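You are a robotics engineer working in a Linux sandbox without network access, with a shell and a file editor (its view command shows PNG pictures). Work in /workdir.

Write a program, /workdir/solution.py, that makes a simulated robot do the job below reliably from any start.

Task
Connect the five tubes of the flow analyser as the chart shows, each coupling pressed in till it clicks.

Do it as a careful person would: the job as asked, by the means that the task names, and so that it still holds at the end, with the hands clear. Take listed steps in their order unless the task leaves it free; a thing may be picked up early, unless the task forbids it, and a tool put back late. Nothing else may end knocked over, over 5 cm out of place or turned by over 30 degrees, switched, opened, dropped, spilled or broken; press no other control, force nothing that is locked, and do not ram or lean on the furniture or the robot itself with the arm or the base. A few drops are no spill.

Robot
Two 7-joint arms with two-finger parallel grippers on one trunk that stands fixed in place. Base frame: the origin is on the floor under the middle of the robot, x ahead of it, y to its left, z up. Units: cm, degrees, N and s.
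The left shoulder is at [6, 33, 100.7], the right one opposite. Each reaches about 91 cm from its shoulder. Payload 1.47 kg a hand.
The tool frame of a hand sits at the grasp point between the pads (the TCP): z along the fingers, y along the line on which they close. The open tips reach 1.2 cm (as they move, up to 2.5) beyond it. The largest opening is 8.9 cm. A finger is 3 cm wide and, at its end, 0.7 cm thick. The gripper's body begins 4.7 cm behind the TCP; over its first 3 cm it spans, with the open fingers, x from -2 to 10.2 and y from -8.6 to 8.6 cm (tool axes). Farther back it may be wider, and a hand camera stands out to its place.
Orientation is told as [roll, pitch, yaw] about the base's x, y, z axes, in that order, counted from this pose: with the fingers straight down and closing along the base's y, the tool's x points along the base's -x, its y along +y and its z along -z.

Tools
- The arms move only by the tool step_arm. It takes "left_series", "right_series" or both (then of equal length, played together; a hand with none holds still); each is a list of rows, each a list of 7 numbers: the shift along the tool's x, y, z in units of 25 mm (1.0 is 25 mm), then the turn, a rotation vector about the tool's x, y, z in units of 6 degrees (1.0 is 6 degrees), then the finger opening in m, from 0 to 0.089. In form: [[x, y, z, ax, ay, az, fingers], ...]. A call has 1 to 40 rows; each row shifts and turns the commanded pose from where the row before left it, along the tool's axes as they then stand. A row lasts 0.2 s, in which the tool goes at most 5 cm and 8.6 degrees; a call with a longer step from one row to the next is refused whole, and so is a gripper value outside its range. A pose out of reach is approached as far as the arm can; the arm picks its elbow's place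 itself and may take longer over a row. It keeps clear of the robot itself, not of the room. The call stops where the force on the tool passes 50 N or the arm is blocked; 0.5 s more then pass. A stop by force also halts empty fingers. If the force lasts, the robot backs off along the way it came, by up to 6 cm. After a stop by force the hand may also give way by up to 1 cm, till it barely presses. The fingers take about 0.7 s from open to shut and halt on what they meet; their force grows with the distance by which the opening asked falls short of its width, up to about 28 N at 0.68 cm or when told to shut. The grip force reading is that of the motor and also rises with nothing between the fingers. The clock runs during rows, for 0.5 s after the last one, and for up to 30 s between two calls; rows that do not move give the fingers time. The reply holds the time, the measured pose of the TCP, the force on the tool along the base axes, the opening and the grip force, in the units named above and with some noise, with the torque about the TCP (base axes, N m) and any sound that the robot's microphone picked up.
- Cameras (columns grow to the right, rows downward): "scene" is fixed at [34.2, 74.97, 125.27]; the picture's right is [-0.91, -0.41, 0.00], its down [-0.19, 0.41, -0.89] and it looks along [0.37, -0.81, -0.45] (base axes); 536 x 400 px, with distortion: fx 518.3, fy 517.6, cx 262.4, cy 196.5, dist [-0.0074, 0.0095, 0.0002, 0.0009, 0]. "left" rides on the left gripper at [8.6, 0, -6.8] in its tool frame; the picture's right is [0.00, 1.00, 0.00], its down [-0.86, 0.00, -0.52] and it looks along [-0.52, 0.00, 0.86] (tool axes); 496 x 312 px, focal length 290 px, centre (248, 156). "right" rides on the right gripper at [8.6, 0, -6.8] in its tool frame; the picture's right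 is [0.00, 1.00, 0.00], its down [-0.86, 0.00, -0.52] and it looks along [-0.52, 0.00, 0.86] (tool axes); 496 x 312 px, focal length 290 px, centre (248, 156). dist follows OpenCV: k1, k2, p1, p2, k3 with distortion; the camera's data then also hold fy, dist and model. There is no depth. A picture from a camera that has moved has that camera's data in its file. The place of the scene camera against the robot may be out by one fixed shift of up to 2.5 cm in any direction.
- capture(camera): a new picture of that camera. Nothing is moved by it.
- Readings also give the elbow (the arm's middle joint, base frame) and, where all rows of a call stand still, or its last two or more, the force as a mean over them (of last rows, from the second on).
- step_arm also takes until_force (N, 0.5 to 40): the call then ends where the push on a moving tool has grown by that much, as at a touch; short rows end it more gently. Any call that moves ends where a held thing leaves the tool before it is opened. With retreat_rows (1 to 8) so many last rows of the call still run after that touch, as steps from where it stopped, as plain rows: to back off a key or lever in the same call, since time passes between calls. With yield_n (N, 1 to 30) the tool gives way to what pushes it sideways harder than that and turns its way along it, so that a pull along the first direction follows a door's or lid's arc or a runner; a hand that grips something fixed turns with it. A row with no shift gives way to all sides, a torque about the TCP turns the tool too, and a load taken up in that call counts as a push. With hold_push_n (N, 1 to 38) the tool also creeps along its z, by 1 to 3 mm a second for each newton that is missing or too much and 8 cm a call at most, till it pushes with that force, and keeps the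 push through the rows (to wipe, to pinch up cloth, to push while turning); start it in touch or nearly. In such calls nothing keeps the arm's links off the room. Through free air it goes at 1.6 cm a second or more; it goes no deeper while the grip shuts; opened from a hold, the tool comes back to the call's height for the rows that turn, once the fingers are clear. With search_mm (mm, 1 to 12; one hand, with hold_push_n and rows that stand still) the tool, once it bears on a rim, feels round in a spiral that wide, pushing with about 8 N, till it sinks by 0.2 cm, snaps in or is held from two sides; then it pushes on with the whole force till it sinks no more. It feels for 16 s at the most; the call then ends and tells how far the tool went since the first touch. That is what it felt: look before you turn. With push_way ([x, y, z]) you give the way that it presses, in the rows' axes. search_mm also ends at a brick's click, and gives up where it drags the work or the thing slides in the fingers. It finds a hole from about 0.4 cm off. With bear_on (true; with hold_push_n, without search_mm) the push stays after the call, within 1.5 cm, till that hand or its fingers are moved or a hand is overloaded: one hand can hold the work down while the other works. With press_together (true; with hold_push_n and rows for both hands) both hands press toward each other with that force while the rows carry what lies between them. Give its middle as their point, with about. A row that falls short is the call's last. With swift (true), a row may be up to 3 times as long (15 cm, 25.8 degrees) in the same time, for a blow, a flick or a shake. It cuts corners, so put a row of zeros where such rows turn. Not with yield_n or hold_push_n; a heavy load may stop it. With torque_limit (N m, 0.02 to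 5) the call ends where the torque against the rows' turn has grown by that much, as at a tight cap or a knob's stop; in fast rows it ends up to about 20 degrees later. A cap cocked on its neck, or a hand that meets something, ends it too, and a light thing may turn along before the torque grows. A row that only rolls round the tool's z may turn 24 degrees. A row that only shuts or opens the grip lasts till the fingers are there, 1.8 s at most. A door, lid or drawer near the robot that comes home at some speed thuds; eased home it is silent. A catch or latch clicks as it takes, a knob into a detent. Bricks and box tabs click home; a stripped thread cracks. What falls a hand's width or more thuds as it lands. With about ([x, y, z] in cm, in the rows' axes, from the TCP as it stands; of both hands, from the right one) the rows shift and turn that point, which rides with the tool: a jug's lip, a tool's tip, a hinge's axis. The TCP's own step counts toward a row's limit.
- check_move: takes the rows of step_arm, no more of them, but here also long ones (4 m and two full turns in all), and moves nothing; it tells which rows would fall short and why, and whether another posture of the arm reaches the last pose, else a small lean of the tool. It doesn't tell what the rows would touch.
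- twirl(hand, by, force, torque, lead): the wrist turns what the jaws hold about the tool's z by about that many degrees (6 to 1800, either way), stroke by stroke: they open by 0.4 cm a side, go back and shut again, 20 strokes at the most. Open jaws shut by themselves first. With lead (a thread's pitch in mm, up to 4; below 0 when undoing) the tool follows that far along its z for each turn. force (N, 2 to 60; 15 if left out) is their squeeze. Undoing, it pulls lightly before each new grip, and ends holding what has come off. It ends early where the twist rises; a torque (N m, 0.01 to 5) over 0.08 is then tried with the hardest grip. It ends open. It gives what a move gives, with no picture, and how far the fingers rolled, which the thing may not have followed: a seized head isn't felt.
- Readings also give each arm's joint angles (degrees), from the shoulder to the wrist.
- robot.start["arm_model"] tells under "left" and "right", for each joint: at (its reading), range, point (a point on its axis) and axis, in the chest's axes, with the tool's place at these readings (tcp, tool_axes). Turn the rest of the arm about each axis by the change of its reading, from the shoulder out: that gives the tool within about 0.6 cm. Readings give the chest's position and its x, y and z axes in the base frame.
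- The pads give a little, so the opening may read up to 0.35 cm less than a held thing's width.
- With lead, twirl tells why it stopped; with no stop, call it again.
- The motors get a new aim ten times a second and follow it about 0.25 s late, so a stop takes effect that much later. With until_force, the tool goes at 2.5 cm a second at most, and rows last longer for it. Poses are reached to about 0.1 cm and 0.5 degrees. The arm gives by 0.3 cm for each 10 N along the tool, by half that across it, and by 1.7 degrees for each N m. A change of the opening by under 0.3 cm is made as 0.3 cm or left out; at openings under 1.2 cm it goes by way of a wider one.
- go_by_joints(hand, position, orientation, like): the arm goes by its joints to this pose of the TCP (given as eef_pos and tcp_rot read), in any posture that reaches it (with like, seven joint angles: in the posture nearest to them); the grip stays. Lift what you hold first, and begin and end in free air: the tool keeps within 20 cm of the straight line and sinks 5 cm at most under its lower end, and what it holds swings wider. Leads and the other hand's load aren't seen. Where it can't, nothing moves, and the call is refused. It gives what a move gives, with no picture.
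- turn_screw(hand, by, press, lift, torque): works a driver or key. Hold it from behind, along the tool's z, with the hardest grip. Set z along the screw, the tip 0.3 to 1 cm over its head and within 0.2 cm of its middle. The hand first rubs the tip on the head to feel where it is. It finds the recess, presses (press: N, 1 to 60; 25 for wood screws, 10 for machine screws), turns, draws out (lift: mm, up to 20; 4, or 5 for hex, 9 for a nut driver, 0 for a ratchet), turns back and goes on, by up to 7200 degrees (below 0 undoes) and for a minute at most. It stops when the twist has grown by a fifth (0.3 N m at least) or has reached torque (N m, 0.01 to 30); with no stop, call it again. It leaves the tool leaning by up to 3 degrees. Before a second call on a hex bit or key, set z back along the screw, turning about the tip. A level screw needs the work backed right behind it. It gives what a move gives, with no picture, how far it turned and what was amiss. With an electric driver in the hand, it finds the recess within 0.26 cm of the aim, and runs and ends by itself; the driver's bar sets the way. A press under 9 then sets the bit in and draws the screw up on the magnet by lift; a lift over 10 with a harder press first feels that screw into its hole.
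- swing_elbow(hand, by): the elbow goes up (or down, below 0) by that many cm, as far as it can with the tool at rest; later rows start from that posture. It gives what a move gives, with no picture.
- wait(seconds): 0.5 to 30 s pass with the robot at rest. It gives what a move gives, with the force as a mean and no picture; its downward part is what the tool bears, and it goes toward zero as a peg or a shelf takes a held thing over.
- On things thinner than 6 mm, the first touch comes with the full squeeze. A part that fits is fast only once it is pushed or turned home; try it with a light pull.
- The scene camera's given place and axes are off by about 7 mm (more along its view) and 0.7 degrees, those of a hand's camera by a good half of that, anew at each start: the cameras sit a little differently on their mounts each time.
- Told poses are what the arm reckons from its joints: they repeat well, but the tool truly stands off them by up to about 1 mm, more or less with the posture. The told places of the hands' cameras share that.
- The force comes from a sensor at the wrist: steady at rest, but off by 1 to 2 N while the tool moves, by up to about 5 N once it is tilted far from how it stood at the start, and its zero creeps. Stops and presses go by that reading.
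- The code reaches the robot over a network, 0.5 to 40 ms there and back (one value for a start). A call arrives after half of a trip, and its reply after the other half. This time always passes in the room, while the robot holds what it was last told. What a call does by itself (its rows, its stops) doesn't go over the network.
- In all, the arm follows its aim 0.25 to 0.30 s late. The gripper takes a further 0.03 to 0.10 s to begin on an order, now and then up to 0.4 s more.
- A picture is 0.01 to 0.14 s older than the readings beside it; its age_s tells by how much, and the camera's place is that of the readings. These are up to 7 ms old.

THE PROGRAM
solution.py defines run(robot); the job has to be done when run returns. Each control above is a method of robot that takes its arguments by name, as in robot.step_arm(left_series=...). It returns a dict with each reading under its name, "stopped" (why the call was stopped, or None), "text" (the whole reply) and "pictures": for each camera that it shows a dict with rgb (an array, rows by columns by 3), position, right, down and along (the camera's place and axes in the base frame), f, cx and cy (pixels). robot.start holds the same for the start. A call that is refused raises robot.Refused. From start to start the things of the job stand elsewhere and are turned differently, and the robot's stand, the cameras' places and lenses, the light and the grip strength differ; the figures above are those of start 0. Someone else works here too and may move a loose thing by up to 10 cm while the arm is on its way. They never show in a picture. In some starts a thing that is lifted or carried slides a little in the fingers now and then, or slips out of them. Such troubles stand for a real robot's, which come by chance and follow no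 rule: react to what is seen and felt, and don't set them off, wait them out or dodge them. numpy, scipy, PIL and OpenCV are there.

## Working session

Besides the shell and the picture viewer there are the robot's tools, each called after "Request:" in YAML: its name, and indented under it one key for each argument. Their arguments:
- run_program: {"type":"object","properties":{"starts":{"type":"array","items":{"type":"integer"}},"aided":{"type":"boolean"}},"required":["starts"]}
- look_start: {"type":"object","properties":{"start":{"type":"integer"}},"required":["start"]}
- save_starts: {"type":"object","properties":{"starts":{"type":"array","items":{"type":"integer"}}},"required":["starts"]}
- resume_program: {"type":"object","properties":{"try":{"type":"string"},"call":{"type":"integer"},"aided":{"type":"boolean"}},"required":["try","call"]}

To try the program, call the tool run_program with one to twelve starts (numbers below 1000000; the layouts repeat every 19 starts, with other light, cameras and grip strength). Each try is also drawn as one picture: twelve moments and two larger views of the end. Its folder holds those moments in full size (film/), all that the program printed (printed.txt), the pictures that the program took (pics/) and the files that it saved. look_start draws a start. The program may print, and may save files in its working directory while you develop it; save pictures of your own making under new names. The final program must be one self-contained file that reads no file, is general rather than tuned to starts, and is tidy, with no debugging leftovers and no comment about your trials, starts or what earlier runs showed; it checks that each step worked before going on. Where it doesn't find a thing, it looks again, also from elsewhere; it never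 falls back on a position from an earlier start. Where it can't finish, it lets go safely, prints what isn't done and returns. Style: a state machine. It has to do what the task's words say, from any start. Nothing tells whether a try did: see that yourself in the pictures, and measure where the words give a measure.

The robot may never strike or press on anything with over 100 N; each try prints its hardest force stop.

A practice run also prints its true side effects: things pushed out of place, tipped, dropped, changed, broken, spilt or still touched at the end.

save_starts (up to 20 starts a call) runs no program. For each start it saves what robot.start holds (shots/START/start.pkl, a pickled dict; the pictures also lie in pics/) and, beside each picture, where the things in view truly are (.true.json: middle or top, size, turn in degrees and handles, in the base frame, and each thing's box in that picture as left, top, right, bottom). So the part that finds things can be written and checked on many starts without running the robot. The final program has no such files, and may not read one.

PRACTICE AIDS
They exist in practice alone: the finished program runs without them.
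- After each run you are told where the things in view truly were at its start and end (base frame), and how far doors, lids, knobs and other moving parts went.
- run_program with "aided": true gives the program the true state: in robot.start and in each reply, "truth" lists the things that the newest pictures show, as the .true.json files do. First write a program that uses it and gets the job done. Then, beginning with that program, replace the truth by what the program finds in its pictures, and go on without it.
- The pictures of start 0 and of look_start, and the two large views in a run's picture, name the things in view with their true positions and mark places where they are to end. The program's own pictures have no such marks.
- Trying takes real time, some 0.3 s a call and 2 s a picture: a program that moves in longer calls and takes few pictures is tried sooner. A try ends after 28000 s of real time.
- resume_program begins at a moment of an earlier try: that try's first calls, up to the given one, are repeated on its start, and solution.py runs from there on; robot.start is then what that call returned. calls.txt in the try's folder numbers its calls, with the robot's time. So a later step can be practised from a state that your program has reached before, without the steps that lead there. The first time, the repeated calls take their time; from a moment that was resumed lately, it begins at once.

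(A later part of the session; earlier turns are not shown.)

```bash
cd /workdir && cat src/60_job.py
```

```text
# ---------------------------------------------------------------- the job

class Job:
    """The state machine. Each state is a method that does one step, checks it, and gives the next state."""

    # Eyes and targets on the analyser's left side, measured from the middle of its ports.
    SURVEY = [((2, 10, 39), (5, 18, -5)), ((14, 20, 34), (9, 22, -5)),
              ((8, 36, 34), (7, 25, -5)), ((-7, 27, 35), (1, 23, -5))]
    CLOSE_LOOK = (2, 4, 27), (0, 3, 0)
    CHART_LOOK = (5, 5, 33), (26, 3, 1)
    STAND_OFF, HOVER, GAPE = 13.0, 4.0, 4.2
    GUARD, HARD_TAKE, MOST_SETBACKS = 7.0, 15.0, 16

    def __init__(self, robot):
        self.rig = Rig(robot)
        self.random = self.rig.random
        self.analyser = self.chart = self.hold = self.load = None
        self.seated, self.tubes, self.bad_spots = {}, {}, []
        self.views, self.grips, self.rounds = [], [], 0
        self.coupling = self.far_end = None
        self.setbacks = 0

    def run(self):
        state = self.find_analyser
        while state:
            try:
                state = state()
            except Setback as setback:
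                print(f"Setback: {setback}.")
                self.setbacks += 1
                state = self.recover

    # ---- what is known

    def port(self, number):
        return self.analyser.to_base(PORTS[number])

    def open_ports(self, colour):
        return [number for number in self.chart[colour] if number not in self.seated]

    def next_port(self, colour, hand):
        """The open port of this colour that is nearest to the hand's side."""
        return max(self.open_ports(colour), key=lambda number: SIDE[hand] * PORTS[number, 1])

    def spigot_level(self, number):
        return self.port(number) + (TIP_OFFSET + SPIGOT_OFFSET - SEATED_DEPTH) * UP

    def note_seated(self, number, colour):
        self.seated[number] = colour
        top = TIP_OFFSET + BODY_HALF - SEATED_DEPTH
        self.rig.room.put(f"port {number}", (-0.7, -0.7, 0), (0.7, 0.7, top), self.port(number))

    def note_loose_things(self):
        """Tells the rig of the plugged tubes' loops and of the tube that hangs from a hand."""
        balls = [np.zeros((0, 4))]
        balls += [np.insert(tube.points[::4], 3, 0.5, axis=1) for c, tube in self.tubes.items() if not self.open_ports(c)]
        if self.hold:
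            tool = self.rig.pose(self.hold.hand)
            for end in self.hold.ends:
                known = end is self.hold.ends[0] and self.coupling is not None
                bottom = self.coupling[0] if known else self.hold.hanging(tool, end)
                balls.append(string_of_balls(self.hold.joint(tool, end), bottom, 2.5 if known else 4.0))
            if self.hold.plugged:
                balls.append(string_of_balls(self.hold.joint(tool, self.hold.plugged), self.hold.anchor, 2.0))
        self.rig.loose = np.vstack(balls)

    def look(self, hand, eye, target, scatter=3.0):
        """A view by this hand from a place on its own side of the analyser, or None."""
        eye, target = self.analyser.to_base(np.array([eye, target]) * [1, SIDE[hand], 1])
        self.rig.fingers(hand, 0)
        view = self.rig.look_from(hand, eye, target, scatter)
        if view is None:
            self.rig.park(OTHER[hand])
            view = self.rig.look_from(hand, eye, target, 2 * scatter)
        return view

    # ---- states: looking

    def find_analyser(self):
        rig = self.rig
        rig.room.put("table", (45, -100, 0), (200, 100, 88))
        rig.fingers("left", 0)
        for y in (10, 0, 20, -8, 28):
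            view = rig.look_from("left", np.array([63.0, y, 119]), np.array([67.0, y - 10, 78]))
            self.analyser = view and find_analyser(view)
            if self.analyser:
                self.analyser.furnish(rig.room)
                put_chart(rig.room, self.analyser.to_base((23, 0, 7.5)), self.analyser.turn)
                self.views = [view]
                return self.calibrate
        print("Not done: the analyser can't be found, so no tube is connected.")
        return None

    def calibrate(self):
        for hand in HANDS[::-1]:
            self.views += filter(None, [self.look(hand, *self.CLOSE_LOOK), self.look(hand, *self.SURVEY[0])])
        self.analyser.calibrate(self.views)
        self.analyser.furnish(self.rig.room)
        return self.read_chart

    def read_chart(self):
        readings = []
        for attempt in range(8):
            view = self.look(HANDS[attempt % 2], *self.CHART_LOOK, scatter=2.0 + attempt)
            readings += filter(None, [view and read_chart(view)])
            if len(readings) > 1 and readings[-1][0] == readings[-2][0]:
                self.chart, middle, turn = readings[-1]
                put_chart(self.rig.room, middle, turn)
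                return self.survey
        print("Not done: the chart can't be read, so no tube is connected.")
        return None

    def survey(self):
        """Looks over the whole table: traces the tubes, and sees whether the plugged couplings are still in."""
        views = [view for hand in HANDS for place in self.SURVEY if (view := self.look(hand, *place))]
        if self.views:
            self.analyser.calibrate(self.views + views)
            self.analyser.furnish(self.rig.room)
            self.views = []
        for number, colour in list(self.seated.items()):
            if not shows_coupling(views, colour, self.port(number) + 2.2 * UP):
                del self.seated[number], self.rig.room.boxes[f"port {number}"]
        if len(self.seated) == len(PORTS):
            return self.finish
        level = self.analyser.middle[2]
        self.tubes = {c: Tube(views, c, self.rig.room, level + TABLE_LEVEL + 0.1, level + 13) for c in COLOURS}
        self.note_loose_things()
        return self.pinch

    # ---- states: picking a tube up

    def burden(self, tube):
        """A cost for doing this tube now: high if others are in its way, low if it is in theirs."""
        cost = -20 * (len(self.open_ports(tube.colour)) == 1)
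        for other in self.tubes.values():
            if other is not tube and self.open_ports(other.colour):
                cost += 4 * min(2, len(other.covers(tube)))
                cost += 12 * any(other.passes(self.port(number)) for number in self.open_ports(tube.colour))
        u, v, w = self.analyser.to_local(tube.points).T
        return cost - 6 * min(1, np.mean((u > -3) & (np.abs(v) < 21)) * 4)

    def free_ends(self, tube):
        seated = [self.spigot_level(number) for number in self.seated]
        return [body for body in tube.bodies if all(norm(body.mean(axis=0) - place) > 2 for place in seated)]

    def pinch_options(self, tube):
        """The pinches on this tube that an arm can make: cost, hand, posture at the stand-off, pinch."""
        rig = self.rig
        clutter = np.vstack([other.balls() for other in self.tubes.values() if other is not tube])
        found = pinches(tube, self.free_ends(tube), clutter, rig.room)[:500]
        if not found:
            return []
        poses = tuple(np.array(part) for part in zip(*(pinch.pose for pinch in found)))
        costs = np.array([p.cost + 3 * sum(norm(p.point - spot) < 1.5 for spot in self.bad_spots) for p in found])
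        options = []
        for hand in HANDS:
            arm = rig.arms[hand]
            q, index = arm.postures(*poses)
            if not len(q):
                continue
            back, made = arm.follow(q, backed(pick(poses, index), self.STAND_OFF), 2)
            gap = np.minimum(rig.link_gap(hand, q), rig.room_gaps(hand, back[:, -1], Pinch.OPENING).min(axis=1))
            cost = costs[index] + 4 * np.maximum(arm.strain(q), arm.strain(back[:, -1])) + np.maximum(0, 4 - gap)
            cost += max(self.seatings(OTHER[hand], number)[2].min(initial=20) for number in self.open_ports(tube.colour))
            best = [i for i in np.argsort(cost) if made[i] and gap[i] > 2 and Arm.plain(back[i, -1])][:4]
            options += [(cost[i], hand, back[i, -1], found[index[i]]) for i in best]
        return options

    def pinch(self):
        """Takes the next tube between the finger tips of one hand."""
        rig, options = self.rig, []
        tubes = [(self.burden(t), t) for c, t in self.tubes.items() if self.open_ports(c) and len(t.points) > 10]
        for burden, tube in sorted(tubes, key=lambda pair: pair[0]):
            if not options or burden + 3 < min(option[0] for option in options):
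                options += [(burden + cost, *rest) for cost, *rest in self.pinch_options(tube)]
        for _, hand, posture, pinch in sorted(options, key=lambda option: option[0])[:6]:
            rig.park(OTHER[hand])
            rig.fingers(hand, Pinch.OPENING)
            if rig.travel(hand, posture):
                break
        else:
            raise Setback("no loose tube is seen where a hand can take it")
        self.bad_spots.append(pinch.point)
        try:
            self.close_on(hand, pinch)
        except Setback:
            rig.fingers(hand, Pinch.OPENING)
            rig.withdraw(hand, 8)
            raise
        colour, near = pinch.tube.colour, min(pinch.from_end, TUBE_LENGTH - 5)
        ends = [(pinch.near_side, near), (-pinch.near_side, TUBE_LENGTH - near)]
        self.hold = Hold(hand, colour, pinch.in_tool, ends)
        for number in set(self.chart[colour]) & set(self.seated):
            self.hold.tie(ends.pop(), self.spigot_level(number), TUBE_LENGTH - near - 6)
        ends.sort(key=lambda end: -end[1])
        self.far_end = pinch.tube.farthest(pinch.index)
        return self.hoist

    def close_on(self, hand, pinch):
        rig, colour = self.rig, pinch.tube.colour
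        if not rig.glide({hand: backed(pinch.pose, 6)}):
            raise Setback(f"the {hand} hand doesn't get over the {colour} tube")
        offset = pinch.offset(rig.look(hand))
        if offset is None:
            raise Setback(f"the {colour} tube is no longer where it was seen")
        pose = pinch.pose[0] + offset, pinch.pose[1]
        if not rig.glide({hand: backed(pose, 1.0)}, step=0.6, until_force=4):
            raise Setback(f"the {hand} hand met something over the {colour} tube")
        if not rig.glide({hand: backed(pose, -0.35 * pinch.shallow)}, step=0.15, until_force=2.5):
            rig.glide({hand: backed(rig.pose(hand), 0.05)})
        rig.fingers(hand, 0)
        if not 0.15 < rig.width(hand) < 0.5:
            raise Setback(f"the {hand} hand closed on nothing, or on more than the {colour} tube")

    def holding_poses(self, points, most_tilt=0.75):
        """Poses of the holding hand, rolled and leaning at random, that put the pinch at these points; and their rolls."""
        hand, count = self.hold.hand, len(points)
        arm, (_, frame) = self.rig.arms[hand], self.rig.pose(hand)
        tilt = self.random.uniform(0, most_tilt, (count, 1))
        fingers = np.sin(tilt) * heading(bearing(points - arm.shoulder) + self.random.normal(0, 0.5, count)) - np.cos(tilt) * UP
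        rolls = arm.roll_sense * (self.random.uniform(arm.low[6], arm.high[6], count) - self.rig.joints(hand)[0, 6])
        frames = tipping(frame[:, 2], fingers) @ frame @ about(UP, rolls)
        return (points - apply(frames, self.hold.point), frames), rolls

    def move_hold(self, goal, roll):
        hand = self.hold.hand
        arrived = self.rig.glide({hand: goal}, {hand: roll}, until_force=self.GUARD)
        self.check_hold()
        if not arrived:
            raise Setback(f"the {self.hold.colour} tube, or the arm that holds it, was held back")

    def check_hold(self):
        if self.rig.width(self.hold.hand) < 0.12:
            raise Setback(f"the {self.hold.colour} tube slipped out of the fingers")

    def hoist(self):
        """Peels the tube off the table and brings it, hanging, in front of its ports."""
        rig, hold = self.rig, self.hold
        rig.glide({hold.hand: backed(rig.pose(hold.hand), 4)}, until_force=self.GUARD)
        self.check_hold()
        start, far = self.analyser.to_local(np.array([hold.pinch(rig.pose(hold.hand)), self.far_end]))
        height = hold.ends[0][1] + 7
        peak = 0.5 * (start + far) if hold.anchor is None else start
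        goal = PORTS[self.next_port(hold.colour, OTHER[hold.hand]), 1] + 3 * SIDE[hold.hand]
        for u, v in ((peak[0], peak[1]), (-6, peak[1]), (-6, goal)):
            ideal = self.analyser.to_base((u, v, height))
            if norm(ideal - hold.pinch(rig.pose(hold.hand))) < 5:
                continue
            shifts = self.random.normal(0, 1, (600, 3)) * self.random.uniform(0, 12, (600, 1)) * [1, 1, 0.5]
            poses, rolls = self.holding_poses(ideal + shifts)
            way, cost = rig.glides(hold.hand, poses, rolls, count=10)
            cost += 0.3 * norm(shifts) + np.maximum(0, -shifts[:, 2]) + 0.5 * np.abs(rolls) + 0.5 * np.abs(way[:, -1, 6])
            cost[hold.slack(poses) < 0] = np.inf
            if cost.min() == np.inf:
                raise Setback(f"the {hold.hand} hand can't lift the {hold.colour} tube")
            self.move_hold(pick(poses, cost.argmin()), rolls[cost.argmin()])
        self.coupling, self.rounds = None, 0
        return self.inspect

    # ---- states: taking a hanging coupling

    def inspect(self):
        """Both hands look at the coupling that is to be plugged next."""
        rig, hold, hand = self.rig, self.hold, OTHER[self.hold.hand]
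        self.note_loose_things()
        rig.fingers(hand, 0)
        fresh = self.coupling is None
        guess = target = hold.hanging(rig.pose(hold.hand), hold.ends[0]) if fresh else self.coupling[0]
        self.views = []
        for attempt, rise in enumerate((0, 0, 7, 7, -7, -7)):
            self.views += filter(None, [rig.look_round(hand, target, 25 if fresh else 21, self.views)])
            if attempt == 0:
                continue
            if attempt == 1:
                self.views.insert(0, rig.look(hold.hand))
            found = find_couplings(self.views, hold.colour, guess - 10, guess + [10, 10, 12])
            found = [f for f in found if all(norm(f[0][0] - self.spigot_level(number)) > 2 for number in self.seated)]
            if found:
                coupling, witnesses = min(found, key=lambda f: norm(f[0][0] - guess) - 3 * f[1])
                if witnesses > 2 or attempt > 2:
                    self.coupling = coupling
                    return self.present
            target = coupling[0] if found else guess + rise * UP
        raise Setback(f"no {hold.colour} coupling is seen hanging from the {hold.hand} hand")

    def seat_cost(self, hand, q):
        """A cost for each posture in which the hand seats a coupling and lets it go; infinite without room for that."""
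        gap, link_gap = self.rig.room_gaps(hand, q, 2.3).min(axis=1), self.rig.link_gap(hand, q)
        cost = 4 * self.rig.arms[hand].strain(q) + 4 * np.maximum(0, 0.5 - gap) + np.maximum(0, 4 - link_gap)
        return np.where((gap > 0.1) & (link_gap > 1.5), cost, np.inf)
< truncated lines 293-335 >
... way[:, k], self.GAPE), (centres[index], radii)) for k in range(4)], axis=0)
        cost = self.seat_cost(hand, down[:, 0]) + 3 * (slants - 0.6) ** 2 + ways ** 2 + 3 * np.abs(skews)
        cost += 4 * arm.strain(way).max(axis=1) + np.abs(way[:, -1] - q).max(axis=1)
        cost += np.maximum(0, 4 - room[:, :4].min(axis=1)) + np.maximum(0, 4 - apart)
        cost[~(out & over & seated & Arm.plain(entry) & (room.min(axis=1) > 1.6) & (apart > 1.2))] = np.inf
        return cost, index, entry, slants, skews

    def exposure(self, places):
        """A cost for taking a coupling at these places: low in front of its port and well above the analyser."""
        u, v, w = self.analyser.to_local(places).T
        aim = PORTS[self.next_port(self.hold.colour, OTHER[self.hold.hand]), 1]
        return 0.1 * np.abs(u + 5) + 0.3 * np.maximum(0, u + 1) + 0.06 * np.abs(v - aim) + 1.5 * np.maximum(0, 7 - w)

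    def trailing(self, tools):
        """A cost for where the tube's other free end hangs at these poses: low if it is clear, and over the table."""
        if len(self.hold.ends) < 2:
            return np.zeros(len(tools[0]))
        u, _, w = self.analyser.to_local(self.hold.hanging(tools, self.hold.ends[1])).T
        return 0.3 * np.maximum(0, 3 - w) + 0.5 * np.maximum(0, -9 - u) * (self.hold.ends[1][1] > 15)

    def presentation(self):
        """The best move of the holding hand that lets the other take the coupling: cost, goal, roll, coupling's pose."""
        rig, hold, hand, count = self.rig, self.hold, OTHER[self.hold.hand], 20000
        tool, seatings = rig.pose(hold.hand), self.some_seatings(count)
        aim = PORTS[self.next_port(hold.colour, hand), 1] + 4 * SIDE[hand]
        places = self.analyser.to_base(self.random.uniform((-14, aim - 18, 5), (4, aim + 18, 28), (count, 3)))
        poses, rolls = self.holding_poses(places, np.interp(hold.ends[0][1], [8, 16], [1.4, 0.8]))
        hung = hold.swung(self.coupling, tool, poses)
        poses, hung = (poses[0] + places - hung[0], poses[1]), (places, hung[1])
        costs = self.exposure(places) + self.trailing(poses) + 0.2 * np.abs(rolls) + 0.04 * norm(poses[0] - tool[0])
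        costs += np.arccos(np.clip(poses[1][:, :, 2] @ tool[1][:, 2], -1, 1)) + 0.5 * np.maximum(0, 2 - hold.slack(poses))
        grips = backed(grip_pose(hung, seatings[0]), 6)
        rough = costs + rig.arms[hold.hand].awkwardness(*poses) + rig.arms[hand].awkwardness(*grips)
        rough += np.interp(norm(backed(poses, 20)[0] - backed(grips, 14)[0]), [15, 27], [12, 0])
        fit = np.flatnonzero(hold.slack(poses) > 0)
        fit = fit[np.argsort(rough[fit])[:600]]
        if not len(fit):
            return (np.inf,) * 4
        way, cost = rig.glides(hold.hand, pick(poses, fit), rolls[fit], count=10, alone=False)
        best = np.argsort(cost + rough[fit])[:300]
        fit, way, cost = fit[best], way[best], cost[best] + costs[fit[best]]
        taking, index, *_ = self.takes(pick(hung, fit), way[:, -1], pick(seatings, fit))
        total = taking + cost[index]
        choice = fit[index[total.argmin()]]
        return total.min(), pick(poses, choice), rolls[choice], pick(hung, choice)

    def present(self):
        """Leaves the coupling as it hangs if the free hand can take it well, and else turns and moves it."""
        rig, hold, count = self.rig, self.hold, 120
        self.check_hold()
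        self.rounds += 1
        copies = np.tile(self.coupling[0], (count, 1)), np.tile(self.coupling[1], (count, 1, 1))
        cost, _, postures, slants, skews = self.takes(copies, rig.joints(hold.hand, count), self.some_seatings(count))
        stay = cost.min() + self.exposure(self.coupling[0])
        self.grips = [(postures[i], slants[i], skews[i]) for i in np.argsort(cost)[:5] if cost[i] < np.inf]
        if stay < 5 + 3 * self.rounds and self.rounds < 7:
            return self.take
        move, goal, roll, coupling = self.presentation() if self.rounds < 5 else (np.inf,) * 4
        if min(stay, move) > self.HARD_TAKE and len(hold.ends) == 2 and hold.ends[0][1] > hold.ends[1][1]:
            hold.ends.reverse()
            self.coupling, self.rounds = None, 0
            return self.inspect
        if stay < move + 2 and self.rounds < 7:
            return self.take
        if move == np.inf:
            raise Setback(f"the {hold.colour} coupling can't be brought where it can be taken")
        self.make_way(goal, roll)
        self.move_hold(goal, roll)
        self.coupling = coupling
        return self.inspect

    def make_way(self, goal, roll):
        """Parks the free hand if it is near the way that the holding hand or its tube will go."""
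        rig, hold = self.rig, self.hold
        way, _ = rig.arms[hold.hand].follow(rig.joints(hold.hand), goal, 10, roll)
        other, tools = rig.balls(OTHER[hold.hand]), rig.arms[hold.hand].forward(way[0])[:2]
        tube = np.concatenate([np.linspace(hold.pinch(tools), hold.hanging(tools, end), 8, axis=1) for end in hold.ends], axis=1)
        if min(gap_between(rig.balls(hold.hand, way[0]), other).min(), gap_between((tube, np.full(tube.shape[1], 3.0)), other).min()) < 4:
            rig.park(OTHER[hold.hand])
        if rig.glides(hold.hand, pick(goal, None), roll, count=10)[1][0] == np.inf:
            raise Setback(f"the {hold.hand} hand has no room to turn the {hold.colour} tube")

    def take(self):
        """The free hand takes the hanging coupling by its top end."""
        rig, hold, hand = self.rig, self.hold, OTHER[self.hold.hand]
        self.note_loose_things()
        rig.fingers(hand, self.GAPE)
        grip = next((grip for posture, *grip in self.grips if rig.travel(hand, posture)), None)
        if grip is None:
            self.rounds += 1
            return self.inspect
        planned = self.coupling
        if not rig.glide({hand: backed(grip_pose(planned, *grip), self.STAND_OFF)}):
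            return self.try_again
        for distance in (5.0, 0.0):
            view = rig.look(hand)
            self.views.append(view)
            coupling, shares = fit_body(self.views, hold.colour, self.coupling, [0.7, 0.7, 0.7, 0.2, 0.2])
            self.coupling = oriented(self.views, hold.colour, coupling)
            if shares[-1] < 0.4 or norm(turn_between(planned[1], self.coupling[1])) > 0.6:
                return self.try_again
            if not rig.glide({hand: backed(grip_pose(self.coupling, *grip), distance)}, step=1.0, until_force=5):
                return self.try_again
        rig.fingers(hand, 0)
        if not 1.3 < rig.width(hand) < 1.65:
            return self.try_again
        self.load = Load(hand, hold.colour, self.next_port(hold.colour, hand), rig.pose(hand), self.coupling)
        if self.load.measure(rig.look(hand)) < 0.3:
            self.load = None
            return self.try_again
        end = hold.ends.pop(0)
        hold.tie(end, self.spigot_level(self.load.port), norm(hold.joint(rig.pose(hold.hand), end) - self.coupling[0]) - 2)
        self.coupling = None
        if not hold.ends or hold.tether < 10:
            self.release_hold()
        return self.carry

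    def try_again(self):
        rig, hand = self.rig, OTHER[self.hold.hand]
        rig.fingers(hand, self.GAPE)
        rig.withdraw(hand, 10)
        rig.unbend(hand)
        self.rounds += 1
        return self.inspect

    def release_hold(self):
        hand, self.hold = self.hold.hand, None
        self.rig.fingers(hand, 2.5)
        self.rig.withdraw(hand, 8)
        self.rig.unbend(hand)
        self.note_loose_things()
        self.rig.park(hand)

    # ---- states: plugging

    def escort(self, way, seat):
        """A move of the holding hand that keeps the tube slack while the other arm goes this way and on to the seat."""
        rig, hold, hand, count = self.rig, self.hold, self.load.hand, 900
        rise = self.random.uniform(0.4, 1.3, (count, 1))
        ways = np.cos(rise) * heading(self.random.uniform(-np.pi, np.pi, count)) + np.sin(rise) * UP
        poses, rolls = self.holding_poses(hold.anchor + ways * hold.tether * self.random.uniform(0.8, 1.15, (count, 1)))
        mine, cost = rig.glides(hold.hand, poses, rolls, len(way), alone=False)
        fit = np.flatnonzero((cost < np.inf) & (hold.slack(poses) > 0))
        if not len(fit):
            return None
        poses, rolls, mine, cost = pick(poses, fit), rolls[fit], mine[fit], cost[fit]
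        pairs = [*zip(way, mine.swapaxes(0, 1)), (seat, mine[:, -1])]
        apart = np.min([gap_between(rig.balls(hold.hand, a), rig.balls(hand, b[None], 2.5)) for b, a in pairs], axis=0)
        end = hold.hanging(poses, hold.ends[0])
        u, _, w = self.analyser.to_local(end).T
        crowding = gap_between((end[:, None], np.array([2.0])), rig.balls(hand, way[-1:], 2.5))
        cost += 1.5 * np.maximum(0, 4 - apart) + np.maximum(0, 3 - crowding) + 0.6 * np.abs(rolls)
        cost += np.maximum(0, 6 - w) + 0.3 * np.maximum(0, u + 1) + np.maximum(0, 6 - norm((end - hold.anchor)[:, :2]))
        cost[apart < 1.2] = np.inf
        return (cost.min(), pick(poses, cost.argmin()), rolls[cost.argmin()]) if cost.min() < np.inf else None

    def carry(self):
        """Brings the coupling upright over its port, while the other hand, if it still holds the tube, gives way."""
        rig, load, hand = self.rig, self.load, self.load.hand
        ways = np.linspace(-1.2, 1.2, 25)
        above, seats = (load.tool(upright(self.port(load.port), h, ways)) for h in (self.HOVER, -SEATED_DEPTH))
        twists = rig.arms[hand].rolls_to(rig.joints(hand), above[1])
        way, cost = rig.glides(hand, above, twists, count=10, alone=not self.hold)
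        down, made = rig.arms[hand].follow(way[:, -1], seats, 1)
        cost = np.where(made, cost + self.seat_cost(hand, down[:, 0]) + ways ** 2 + 0.3 * np.abs(twists), np.inf)
        if cost.min() == np.inf:
            raise Setback(f"the {hand} hand has no way to port {load.port + 1}")
        choice, goals, rolls = cost.argmin(), {}, {}
        if self.hold:
            best = [i for i in np.argsort(cost)[:7:3] if cost[i] < np.inf]
            plans = [(cost[i] + plan[0], i, *plan[1:]) for i in best if (plan := self.escort(way[i], down[i, 0]))]
            if not plans:
                self.release_hold()
                return self.carry
            _, choice, goals[self.hold.hand], rolls[self.hold.hand] = min(plans, key=lambda plan: plan[0])
        goals[hand], rolls[hand] = pick(above, choice), twists[choice]
        arrived = rig.glide(goals, rolls, until_force=self.GUARD + 2)
        self.check_load()
        if not arrived:
            raise Setback(f"the {load.colour} coupling was held back on its way")
        return self.plug

    def check_load(self):
        if self.rig.width(self.load.hand) < 1.2:
            raise Setback(f"the {self.load.colour} coupling slipped out of the fingers")

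    def plug(self):
        """Sets the pin on the port, feels it in, and presses till it clicks."""
        rig, load, hand = self.rig, self.load, self.load.hand
        for _ in range(4):
            view = rig.look(hand)
            load.measure(view)
            port = self.port(load.port) + self.analyser.offset(view)
            way = bearing(load.coupling(view.tool)[1][None, :, 0])
            near, seat = (pick(load.tool(upright(port, height, way)), 0) for height in (0.9, -SEATED_DEPTH))
            if rig.glide({hand: near}, step=0.6, until_force=5):
                rig.glide({hand: seat}, step=0.3, until_force=3)
                clicked = rig.heard("snap")
                for feeling in ({"search_mm": 5}, {}):
                    rig.still_rows(hand, 6, hold_push_n=37, push_way=(-UP @ rig.pose(hand)[1]).tolist(), **feeling)
                    if clicked or rig.heard("snap"):
                        return self.let_go
                    if rig.pose(hand)[0][2] > seat[0][2] + 0.8:
                        break
            self.check_load()
            pos, frame = rig.pose(hand)
            rig.glide({hand: (pos + 3 * UP, frame)}, step=0.3, until_force=self.GUARD)
        raise Setback(f"the {load.colour} coupling doesn't click into port {load.port + 1}")

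    def let_go(self):
        rig, hand = self.rig, self.load.hand
        self.note_seated(self.load.port, self.load.colour)
        self.load = None
        rig.fingers(hand, 2.3)
        rig.glide({hand: backed(rig.pose(hand), 4)}, step=0.8, until_force=self.GUARD)
        rig.withdraw(hand, 9)
        self.rounds = 0
        return self.inspect if self.hold else self.survey

    # ---- states: ending, well or badly

    def lay_down(self, hand, colour):
        """Lays what the hand holds along the table in front of the analyser, lets go, and draws back."""
        rig, count = self.rig, 600
        anchors = [self.port(number) for number in self.chart[colour] if number in self.seated]
        for lowering in (False, True):
            pos, frame = rig.pose(hand)
            _, v, w = self.analyser.to_local(pos)
            low, high = ((-8, -40, -1), (-5.5, 40, 5)) if lowering else ((-8, v - 4, w - 1), (-5.5, v + 4, w + 2))
            places = self.analyser.to_base(self.random.uniform(low, high, (count, 3)))
            lean = self.random.uniform(0, 0.9, (count, 1)) * unit((places - rig.arms[hand].shoulder) * [1, 1, 0])
            frames = tipping(frame[:, 2], unit(lean - UP)) @ frame
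            _, cost = rig.glides(hand, (places, frames))
            cost += 0.3 * np.abs(norm((places - pos)[:, :2]) - 0.7 * (pos[2] - places[:, 2])) + places[:, 2]
            for anchor in anchors:
                cost[norm(places - anchor) > 17] = np.inf
            if cost.min() < np.inf:
                rig.glide({hand: pick((places, frames), cost.argmin())}, until_force=self.GUARD)
        rig.fingers(hand, 3.5)
        rig.withdraw(hand, 10)

    def recover(self):
        """Puts down whatever is held, and takes stock afresh."""
        rig, held = self.rig, [thing for thing in (self.load, self.hold) if thing]
        self.load = self.hold = self.coupling = None
        self.views = []
        gripped = [thing for thing in held if rig.width(thing.hand) > 0.12]
        for thing in held:
            if thing in gripped[-1:]:
                self.lay_down(thing.hand, thing.colour)
            else:
                rig.fingers(thing.hand, 3.5)
                rig.withdraw(thing.hand, 8)
                rig.unbend(thing.hand)
        if self.setbacks > self.MOST_SETBACKS + 2:
            return None
        return self.finish if self.setbacks > self.MOST_SETBACKS else self.survey if self.chart else self.find_analyser

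    def finish(self):
        undone = [c for c in COLOURS if not self.chart or self.open_ports(c)]
        print(f"Not done: tubes not fully connected: {', '.join(undone)}." if undone else "All five tubes are connected.")
        for hand in HANDS:
            self.rig.park(hand)
        return None


def run(robot):
    Job(robot).run()
```

```bash
cd /workdir && sed -n 288,340p src/60_job.py; cat src/30_rig.py
```

```text
    def seat_cost(self, hand, q):
        """A cost for each posture in which the hand seats a coupling and lets it go; infinite without room for that."""
        gap, link_gap = self.rig.room_gaps(hand, q, 2.3).min(axis=1), self.rig.link_gap(hand, q)
        cost = 4 * self.rig.arms[hand].strain(q) + 4 * np.maximum(0, 0.5 - gap) + np.maximum(0, 4 - link_gap)
        return np.where((gap > 0.1) & (link_gap > 1.5), cost, np.inf)

    def seatings(self, hand, number):
        """The slants of the fingers and the ways of the spigot with which the hand can serve this port, and their costs."""
        slants, ways = (part.ravel() for part in np.meshgrid(np.linspace(0.05, 1.05, 11), np.linspace(-1.2, 1.2, 13)))
        q, index = self.rig.arms[hand].postures(*grip_pose(upright(self.port(number), -SEATED_DEPTH, ways), slants))
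        cost = np.full(len(ways), np.inf)
        if len(q):
            np.minimum.at(cost, index, self.seat_cost(hand, q))
        cost += 4 * (slants - 0.7) ** 2 + ways ** 2
        best = [i for i in np.argsort(cost) if cost[i] < min(np.inf, cost.min() + 4)]
        return slants[best], ways[best], cost[best]

    def some_seatings(self, count):
        """Slants and ways, drawn at random from those with which the free hand can serve its next port."""
        hand = OTHER[self.hold.hand]
        number = self.next_port(self.hold.colour, hand)
        slants, ways, _ = self.seatings(hand, number)
        if not len(slants):
            raise Setback(f"the {hand} hand has no room at port {number + 1}")
        return pick((slants, ways), self.random.integers(len(slants), size=count))

    def takes(self, couplings, holder, seatings):
        """For each hanging coupling, posture of the holding arm and seating, ways for the other hand to take and plug it.

        Gives their costs, and for each the index of its coupling, the posture that it begins in, the slant and the skew.
        """
        rig, hand = self.rig, OTHER[self.hold.hand]
        arm, number, count = rig.arms[hand], self.next_port(self.hold.colour, hand), len(holder)
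        skews = np.clip(self.random.normal(0, 0.12, count), -0.25, 0.25)
        grips = grip_pose(couplings, seatings[0], skews)
        q, index = arm.postures(*grips)
        if not len(q):
            return np.array([np.inf]), [0], q, skews, skews
        (slants, ways), skews = pick(seatings, index), skews[index]
        hover, seat = (grip_pose(upright(self.port(number), h, ways), slants) for h in (self.HOVER, -SEATED_DEPTH))
        back, out = arm.follow(q, backed(pick(grips, index), self.STAND_OFF), 2)
        entry = arm.plainer(back[:, -1])
        forth, over = arm.follow(q, hover, 6, arm.rolls_to(q, hover[1]))
        down, seated = arm.follow(forth[:, -1], seat, 1)
        way = np.concatenate([q[:, None], back, entry[:, None], forth[:, 1::2]], axis=1)
        room = rig.room_gaps(hand, way.reshape(-1, 7), self.GAPE).min(axis=1).reshape(len(q), -1)
        centres, radii = rig.balls(self.hold.hand, holder)
        apart = np.min([gap_between(rig.balls(hand, way[:, k], self.GAPE), (centres[index], radii)) for k in range(4)], axis=0)
        cost = self.seat_cost(hand, down[:, 0]) + 3 * (slants - 0.6) ** 2 + ways ** 2 + 3 * np.abs(skews)
        cost += 4 * arm.strain(way).max(axis=1) + np.abs(way[:, -1] - q).max(axis=1)
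        cost += np.maximum(0, 4 - room[:, :4].min(axis=1)) + np.maximum(0, 4 - apart)
        cost[~(out & over & seated & Arm.plain(entry) & (room.min(axis=1) > 1.6) & (apart > 1.2))] = np.inf
        return cost, index, entry, slants, skews


# ---------------------------------------------------------------- moving

class Rig:
    """The robot: its readings, and moves that are checked against the room, the other arm and loose things."""

    MARGIN, LEAST_MARGIN = 3.5, 1.5

    def __init__(self, robot):
        self.robot, self.state = robot, robot.start
        chest = np.array(self.state["chest position"])
        self.arms = {h: Arm(self.state["arm_model"][h], chest, self.state["chest axes"]) for h in HANDS}
        self.asked = {h: min(8.9, self.width(h)) for h in HANDS}
        self.cameras = {h: Camera(h) for h in HANDS}
        self.random = np.random.default_rng(0)
        self.room = Room()
        self.room.put("trunk", [-20, -13, -100], [11, 13, 25], chest)
        self.loose = np.zeros((0, 4))

    def pose(self, hand):
        return np.array(self.state[hand + "_eef_pos"]), frame_from_angles(self.state[hand + "_tcp_rot"])

    def joints(self, hand, count=1):
        return np.tile(np.radians(self.state[hand + "_joint angles"]), (count, 1))

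    def width(self, hand):
        return self.state[hand + "_gripper_width"]

    def heard(self, sound):
        return sound in str(self.state.get("heard"))

    def balls(self, hand, q=None, opening=None):
        return self.arms[hand].balls(self.joints(hand) if q is None else q, self.asked[hand] if opening is None else opening)

    def room_gaps(self, hand, q, opening=None):
        return self.room.gaps(*self.balls(hand, q, opening))

    def link_gap(self, hand, q):
        """For each posture, the room that the arm has behind its hand."""
        centres, radii = self.balls(hand, q)
        count = len(Arm.LINK_RADII)
        return self.room.gaps(centres[:, :count], radii[:count]).min(axis=1)

    def gaps(self, hand, q):
        """For each posture, its distance from each box of the room, from the other arm and, last, from loose things."""
        balls = self.balls(hand, q)
        return np.column_stack([self.room.gaps(*balls), gap_between(balls, self.balls(OTHER[hand])),
                                gap_between(balls, (self.loose[:, :3], self.loose[:, 3])) + 2])

    def look(self, hand):
        picture = self.robot.capture(camera=hand)["pictures"][hand]
        return View(picture, self.cameras[hand], self.pose(hand), self.width(hand))

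    def still_rows(self, hand, count, **options):
        self.state = self.robot.step_arm(**{hand + "_series": [[0] * 6 + [self.asked[hand] / 100]] * count}, **options)

    def fingers(self, hand, opening):
        if opening != self.asked[hand]:
            self.asked[hand] = opening
            self.still_rows(hand, 2)

    def glide(self, goals, rolls=None, step=3.0, turn=0.12, **options):
        """Moves the hands in straight lines to their goals, in steps of this size. Tells whether they got there."""
        starts, rolls = {h: self.pose(h) for h in goals}, {**dict.fromkeys(HANDS, 0.0), **(rolls or {})}
        spans = [max(norm(goal[0] - starts[h][0]) / step,
                     (norm(turn_between(starts[h][1], goal[1] @ about(UP, -rolls[h]))) + abs(rolls[h])) / turn)
                 for h, goal in goals.items()]
        count = max(1, int(np.ceil(max(spans))))
        series = {}
        for hand, goal in goals.items():
            pos, frame = map(np.array, zip(*(between(starts[hand], goal, k / count, rolls[hand]) for k in range(count + 1))))
            to_tool = np.swapaxes(frame[:-1], 1, 2)
            shift = apply(to_tool, np.diff(pos, axis=0)) / 2.5
            spin = apply(to_tool, turn_between(frame[:-1], frame[1:])) / np.radians(6)
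            series[hand + "_series"] = np.column_stack([shift, spin, np.full(count, self.asked[hand] / 100)])
        for first in range(0, count, 40):
            self.state = self.robot.step_arm(**{k: v[first:first + 40].tolist() for k, v in series.items()}, **options)
            if self.state["stopped"] or "out of reach" in self.state["text"]:
                return False
        return all(self.is_at(h, goal) for h, goal in goals.items())

    def is_at(self, hand, goal):
        pos, frame = self.pose(hand)
        return norm(pos - goal[0]) < 0.7 and norm(turn_between(frame, goal[1])) < 0.06

    def glides(self, hand, goals, roll=0.0, count=8, alone=True):
        """The postures along straight moves from here to these goals, and a cost for each: infinite if it isn't clear."""
        arm = self.arms[hand]
        way, made = arm.follow(self.joints(hand, len(goals[0])), goals, count, roll)
        cost, heeded = np.full(len(made), np.inf), np.s_[:, :-1 if alone else -2]
        if made.any():
            now = self.gaps(hand, self.joints(hand))[heeded]
            gaps = self.gaps(hand, way[made].reshape(-1, 7))[heeded].reshape(made.sum(), count, -1)
            clear = (gaps > np.minimum(self.LEAST_MARGIN, now - 0.3)).all(axis=(1, 2))
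            strain = arm.strain(way[made])
            tight = np.maximum(0, self.MARGIN - gaps[:, count // 2:].min(axis=(1, 2)))
            cost[made] = np.where(clear, 4 * strain[:, -1] + 2 * strain.max(axis=1) + tight, np.inf)
        return way, cost

    def withdraw(self, hand, distance):
        """Draws the hand back along its fingers, as far as it can up to this distance."""
        pos, frame = self.pose(hand)
        shifts = distance * (self.random.normal(0, 0.2, (60, 3)) - frame[:, 2]) * self.random.uniform(0.3, 1, (60, 1))
        shifts[0] = -distance * frame[:, 2]
        _, cost = self.glides(hand, (pos + shifts, frame), count=3)
        if cost.min() < np.inf:
            self.glide({hand: (pos + shifts[np.argmin(cost + norm(shifts - shifts[0]))], frame)})

    def unbend(self, hand):
        """Tips the fingers down, if the wrist is bent back."""
        if not Arm.plain(self.joints(hand))[0]:
            pos, frame = self.pose(hand)
            shifts = self.random.normal(0, 3, (100, 3))
            goals = tipped_down((pos + shifts, np.tile(frame, (100, 1, 1))), self.random.uniform(0.3, 1.2, 100))
            way, cost = self.glides(hand, goals, count=5)
            cost += 0.3 * norm(shifts) + 20 * ~Arm.plain(way[:, -1])
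            if cost.min() < np.inf:
                self.glide({hand: pick(goals, cost.argmin())})

    def reach(self, hand, pos, frame, cost):
        """Takes the hand through free air to the best of these poses. Tells whether it could."""
        q, index = self.arms[hand].postures(pos, frame)
        gap = self.gaps(hand, q).min(axis=1)
        total = cost[index] + 4 * self.arms[hand].strain(q) + 0.4 * norm(q - self.joints(hand))
        total += 0.3 * np.maximum(0, self.MARGIN + 4 - gap)
        fit = (gap > self.MARGIN) & Arm.plain(q)
        return any(self.travel(hand, q[i]) for i in [i for i in np.argsort(total) if fit[i]][:6])

    def route(self, hand, goal):
        """Postures that lead clear of everything from the present one to the goal, or None."""
        arm, start = self.arms[hand], self.joints(hand)[0]
        needed = np.minimum(self.MARGIN, self.gaps(hand, np.array([start, goal])).min(axis=0) - 0.15)

        def clear(a, b):
            way = np.linspace(a, b, 3 + int(np.abs(b - a) @ [14, 14, 10, 10, 6, 6, 3]))
            return (self.gaps(hand, way) > needed).all()

        if clear(start, goal):
            return [goal]
        ahead, behind = [], []
        for spread in (0.15, 0.3, 0.5, 0.8):
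            vias = start + self.random.uniform(0, 1, (150, 1)) * (goal - start)
            vias = np.clip(vias + self.random.normal(0, spread, vias.shape), arm.low + 0.1, arm.high - 0.1)
            vias = vias[(self.gaps(hand, vias) > needed + 1).all(axis=1) & Arm.plain(vias)]
            for via in sorted(vias, key=lambda v: norm(v - start) + norm(v - goal))[:50]:
                first, second = clear(start, via), clear(via, goal)
                if first and second:
                    return [via, goal]
                ahead += [via] * int(first)
                behind += [via] * int(second)
        pairs = sorted(itertools.product(ahead, behind), key=lambda pair: norm(pair[0] - pair[1]))
        return next(([a, b, goal] for a, b in pairs[:100] if clear(a, b)), None)

    def travel(self, hand, goal):
        """Takes the arm to this posture by its joints. Tells whether there was a way."""
        way = self.route(hand, goal)
        return way is not None and all(self.swing(hand, q) for q in way)

    def swing(self, hand, goal, depth=0):
        """One straight move of the joints, halved where the tool would sweep too wide or the robot declines."""
        start = self.joints(hand)[0]
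        pos, frame, _, _ = self.arms[hand].forward(np.linspace(start, goal, 13))
        sag = min(pos[0, 2], pos[-1, 2]) - pos[:, 2].min()
        if depth == 3 or (segment_distance(pos, pos[0], pos[-1]).max() < 12 and sag < 3):
            try:
                self.state = self.robot.go_by_joints(hand=hand, position=pos[-1].tolist(), like=np.degrees(goal).tolist(),
                                                     orientation=angles_from_frame(frame[-1]).tolist())
            except self.robot.Refused:
                if depth == 3:
                    return False
            else:
                if self.state["stopped"]:
                    raise Setback(f"the {hand} arm was stopped on its way")
                return True
        return all(self.swing(hand, q, depth + 1) for q in ((start + goal) / 2, goal))

    def look_from(self, hand, eye, target, scatter=4.0):
        """A view of the target from near this eye, or None."""
        count = 120
        shifts = self.random.normal(0, scatter, (count, 3)) * self.random.uniform(0, 1.5, (count, 1))
        swings = self.random.normal(0, 0.4, count)
        poses = camera_pose(eye + shifts, target, heading(swings) + 0.3 * UP)
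        return self.look(hand) if self.reach(hand, *poses, norm(shifts) / 2 + np.abs(swings)) else None

    def look_round(self, hand, target, distance, earlier):
        """A view of the target from this distance and from another side than the earlier views, or None."""
        count = 200
        rise = self.random.uniform(0.05, 0.9, count)[:, None]
        sides = bearing(self.arms[hand].shoulder - target) + self.random.uniform(-1.1, 1.1, count)
        ways = np.cos(rise) * heading(sides) + np.sin(rise) * UP
        eyes = target + distance * ways
        cost = np.zeros(count)
        for view in earlier:
            cost += 25 * np.maximum(0, 0.6 - norm(ways - unit(view.eye - target)))
        centres, radii = self.balls(OTHER[hand])
        sight = np.linspace(target + 4 * ways, eyes, 10, axis=1)
        cost += 3 * np.maximum(0, 3 - gap_between((sight, np.zeros(10)), (centres[0], radii)))
        poses = camera_pose(eyes, target - 0.12 * distance * UP, UP)
        return self.look(hand) if self.reach(hand, *poses, cost) else None

    def park(self, hand):
        """Takes the hand out of the way, high up beside the robot's chest."""
        home = self.arms[hand].shoulder + [36, -4 * SIDE[hand], 10]
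        if norm(self.pose(hand)[0] - home) > 8:
            shifts = self.random.normal(0, 3, (60, 3))
            frames = frame_from(self.random.normal(0, 0.2, (60, 3)) + [0.7, 0, -0.7], UP)
            if not self.reach(hand, home + shifts, frames, norm(shifts) / 2):
                raise Setback(f"the {hand} hand can't get out of the way")
```

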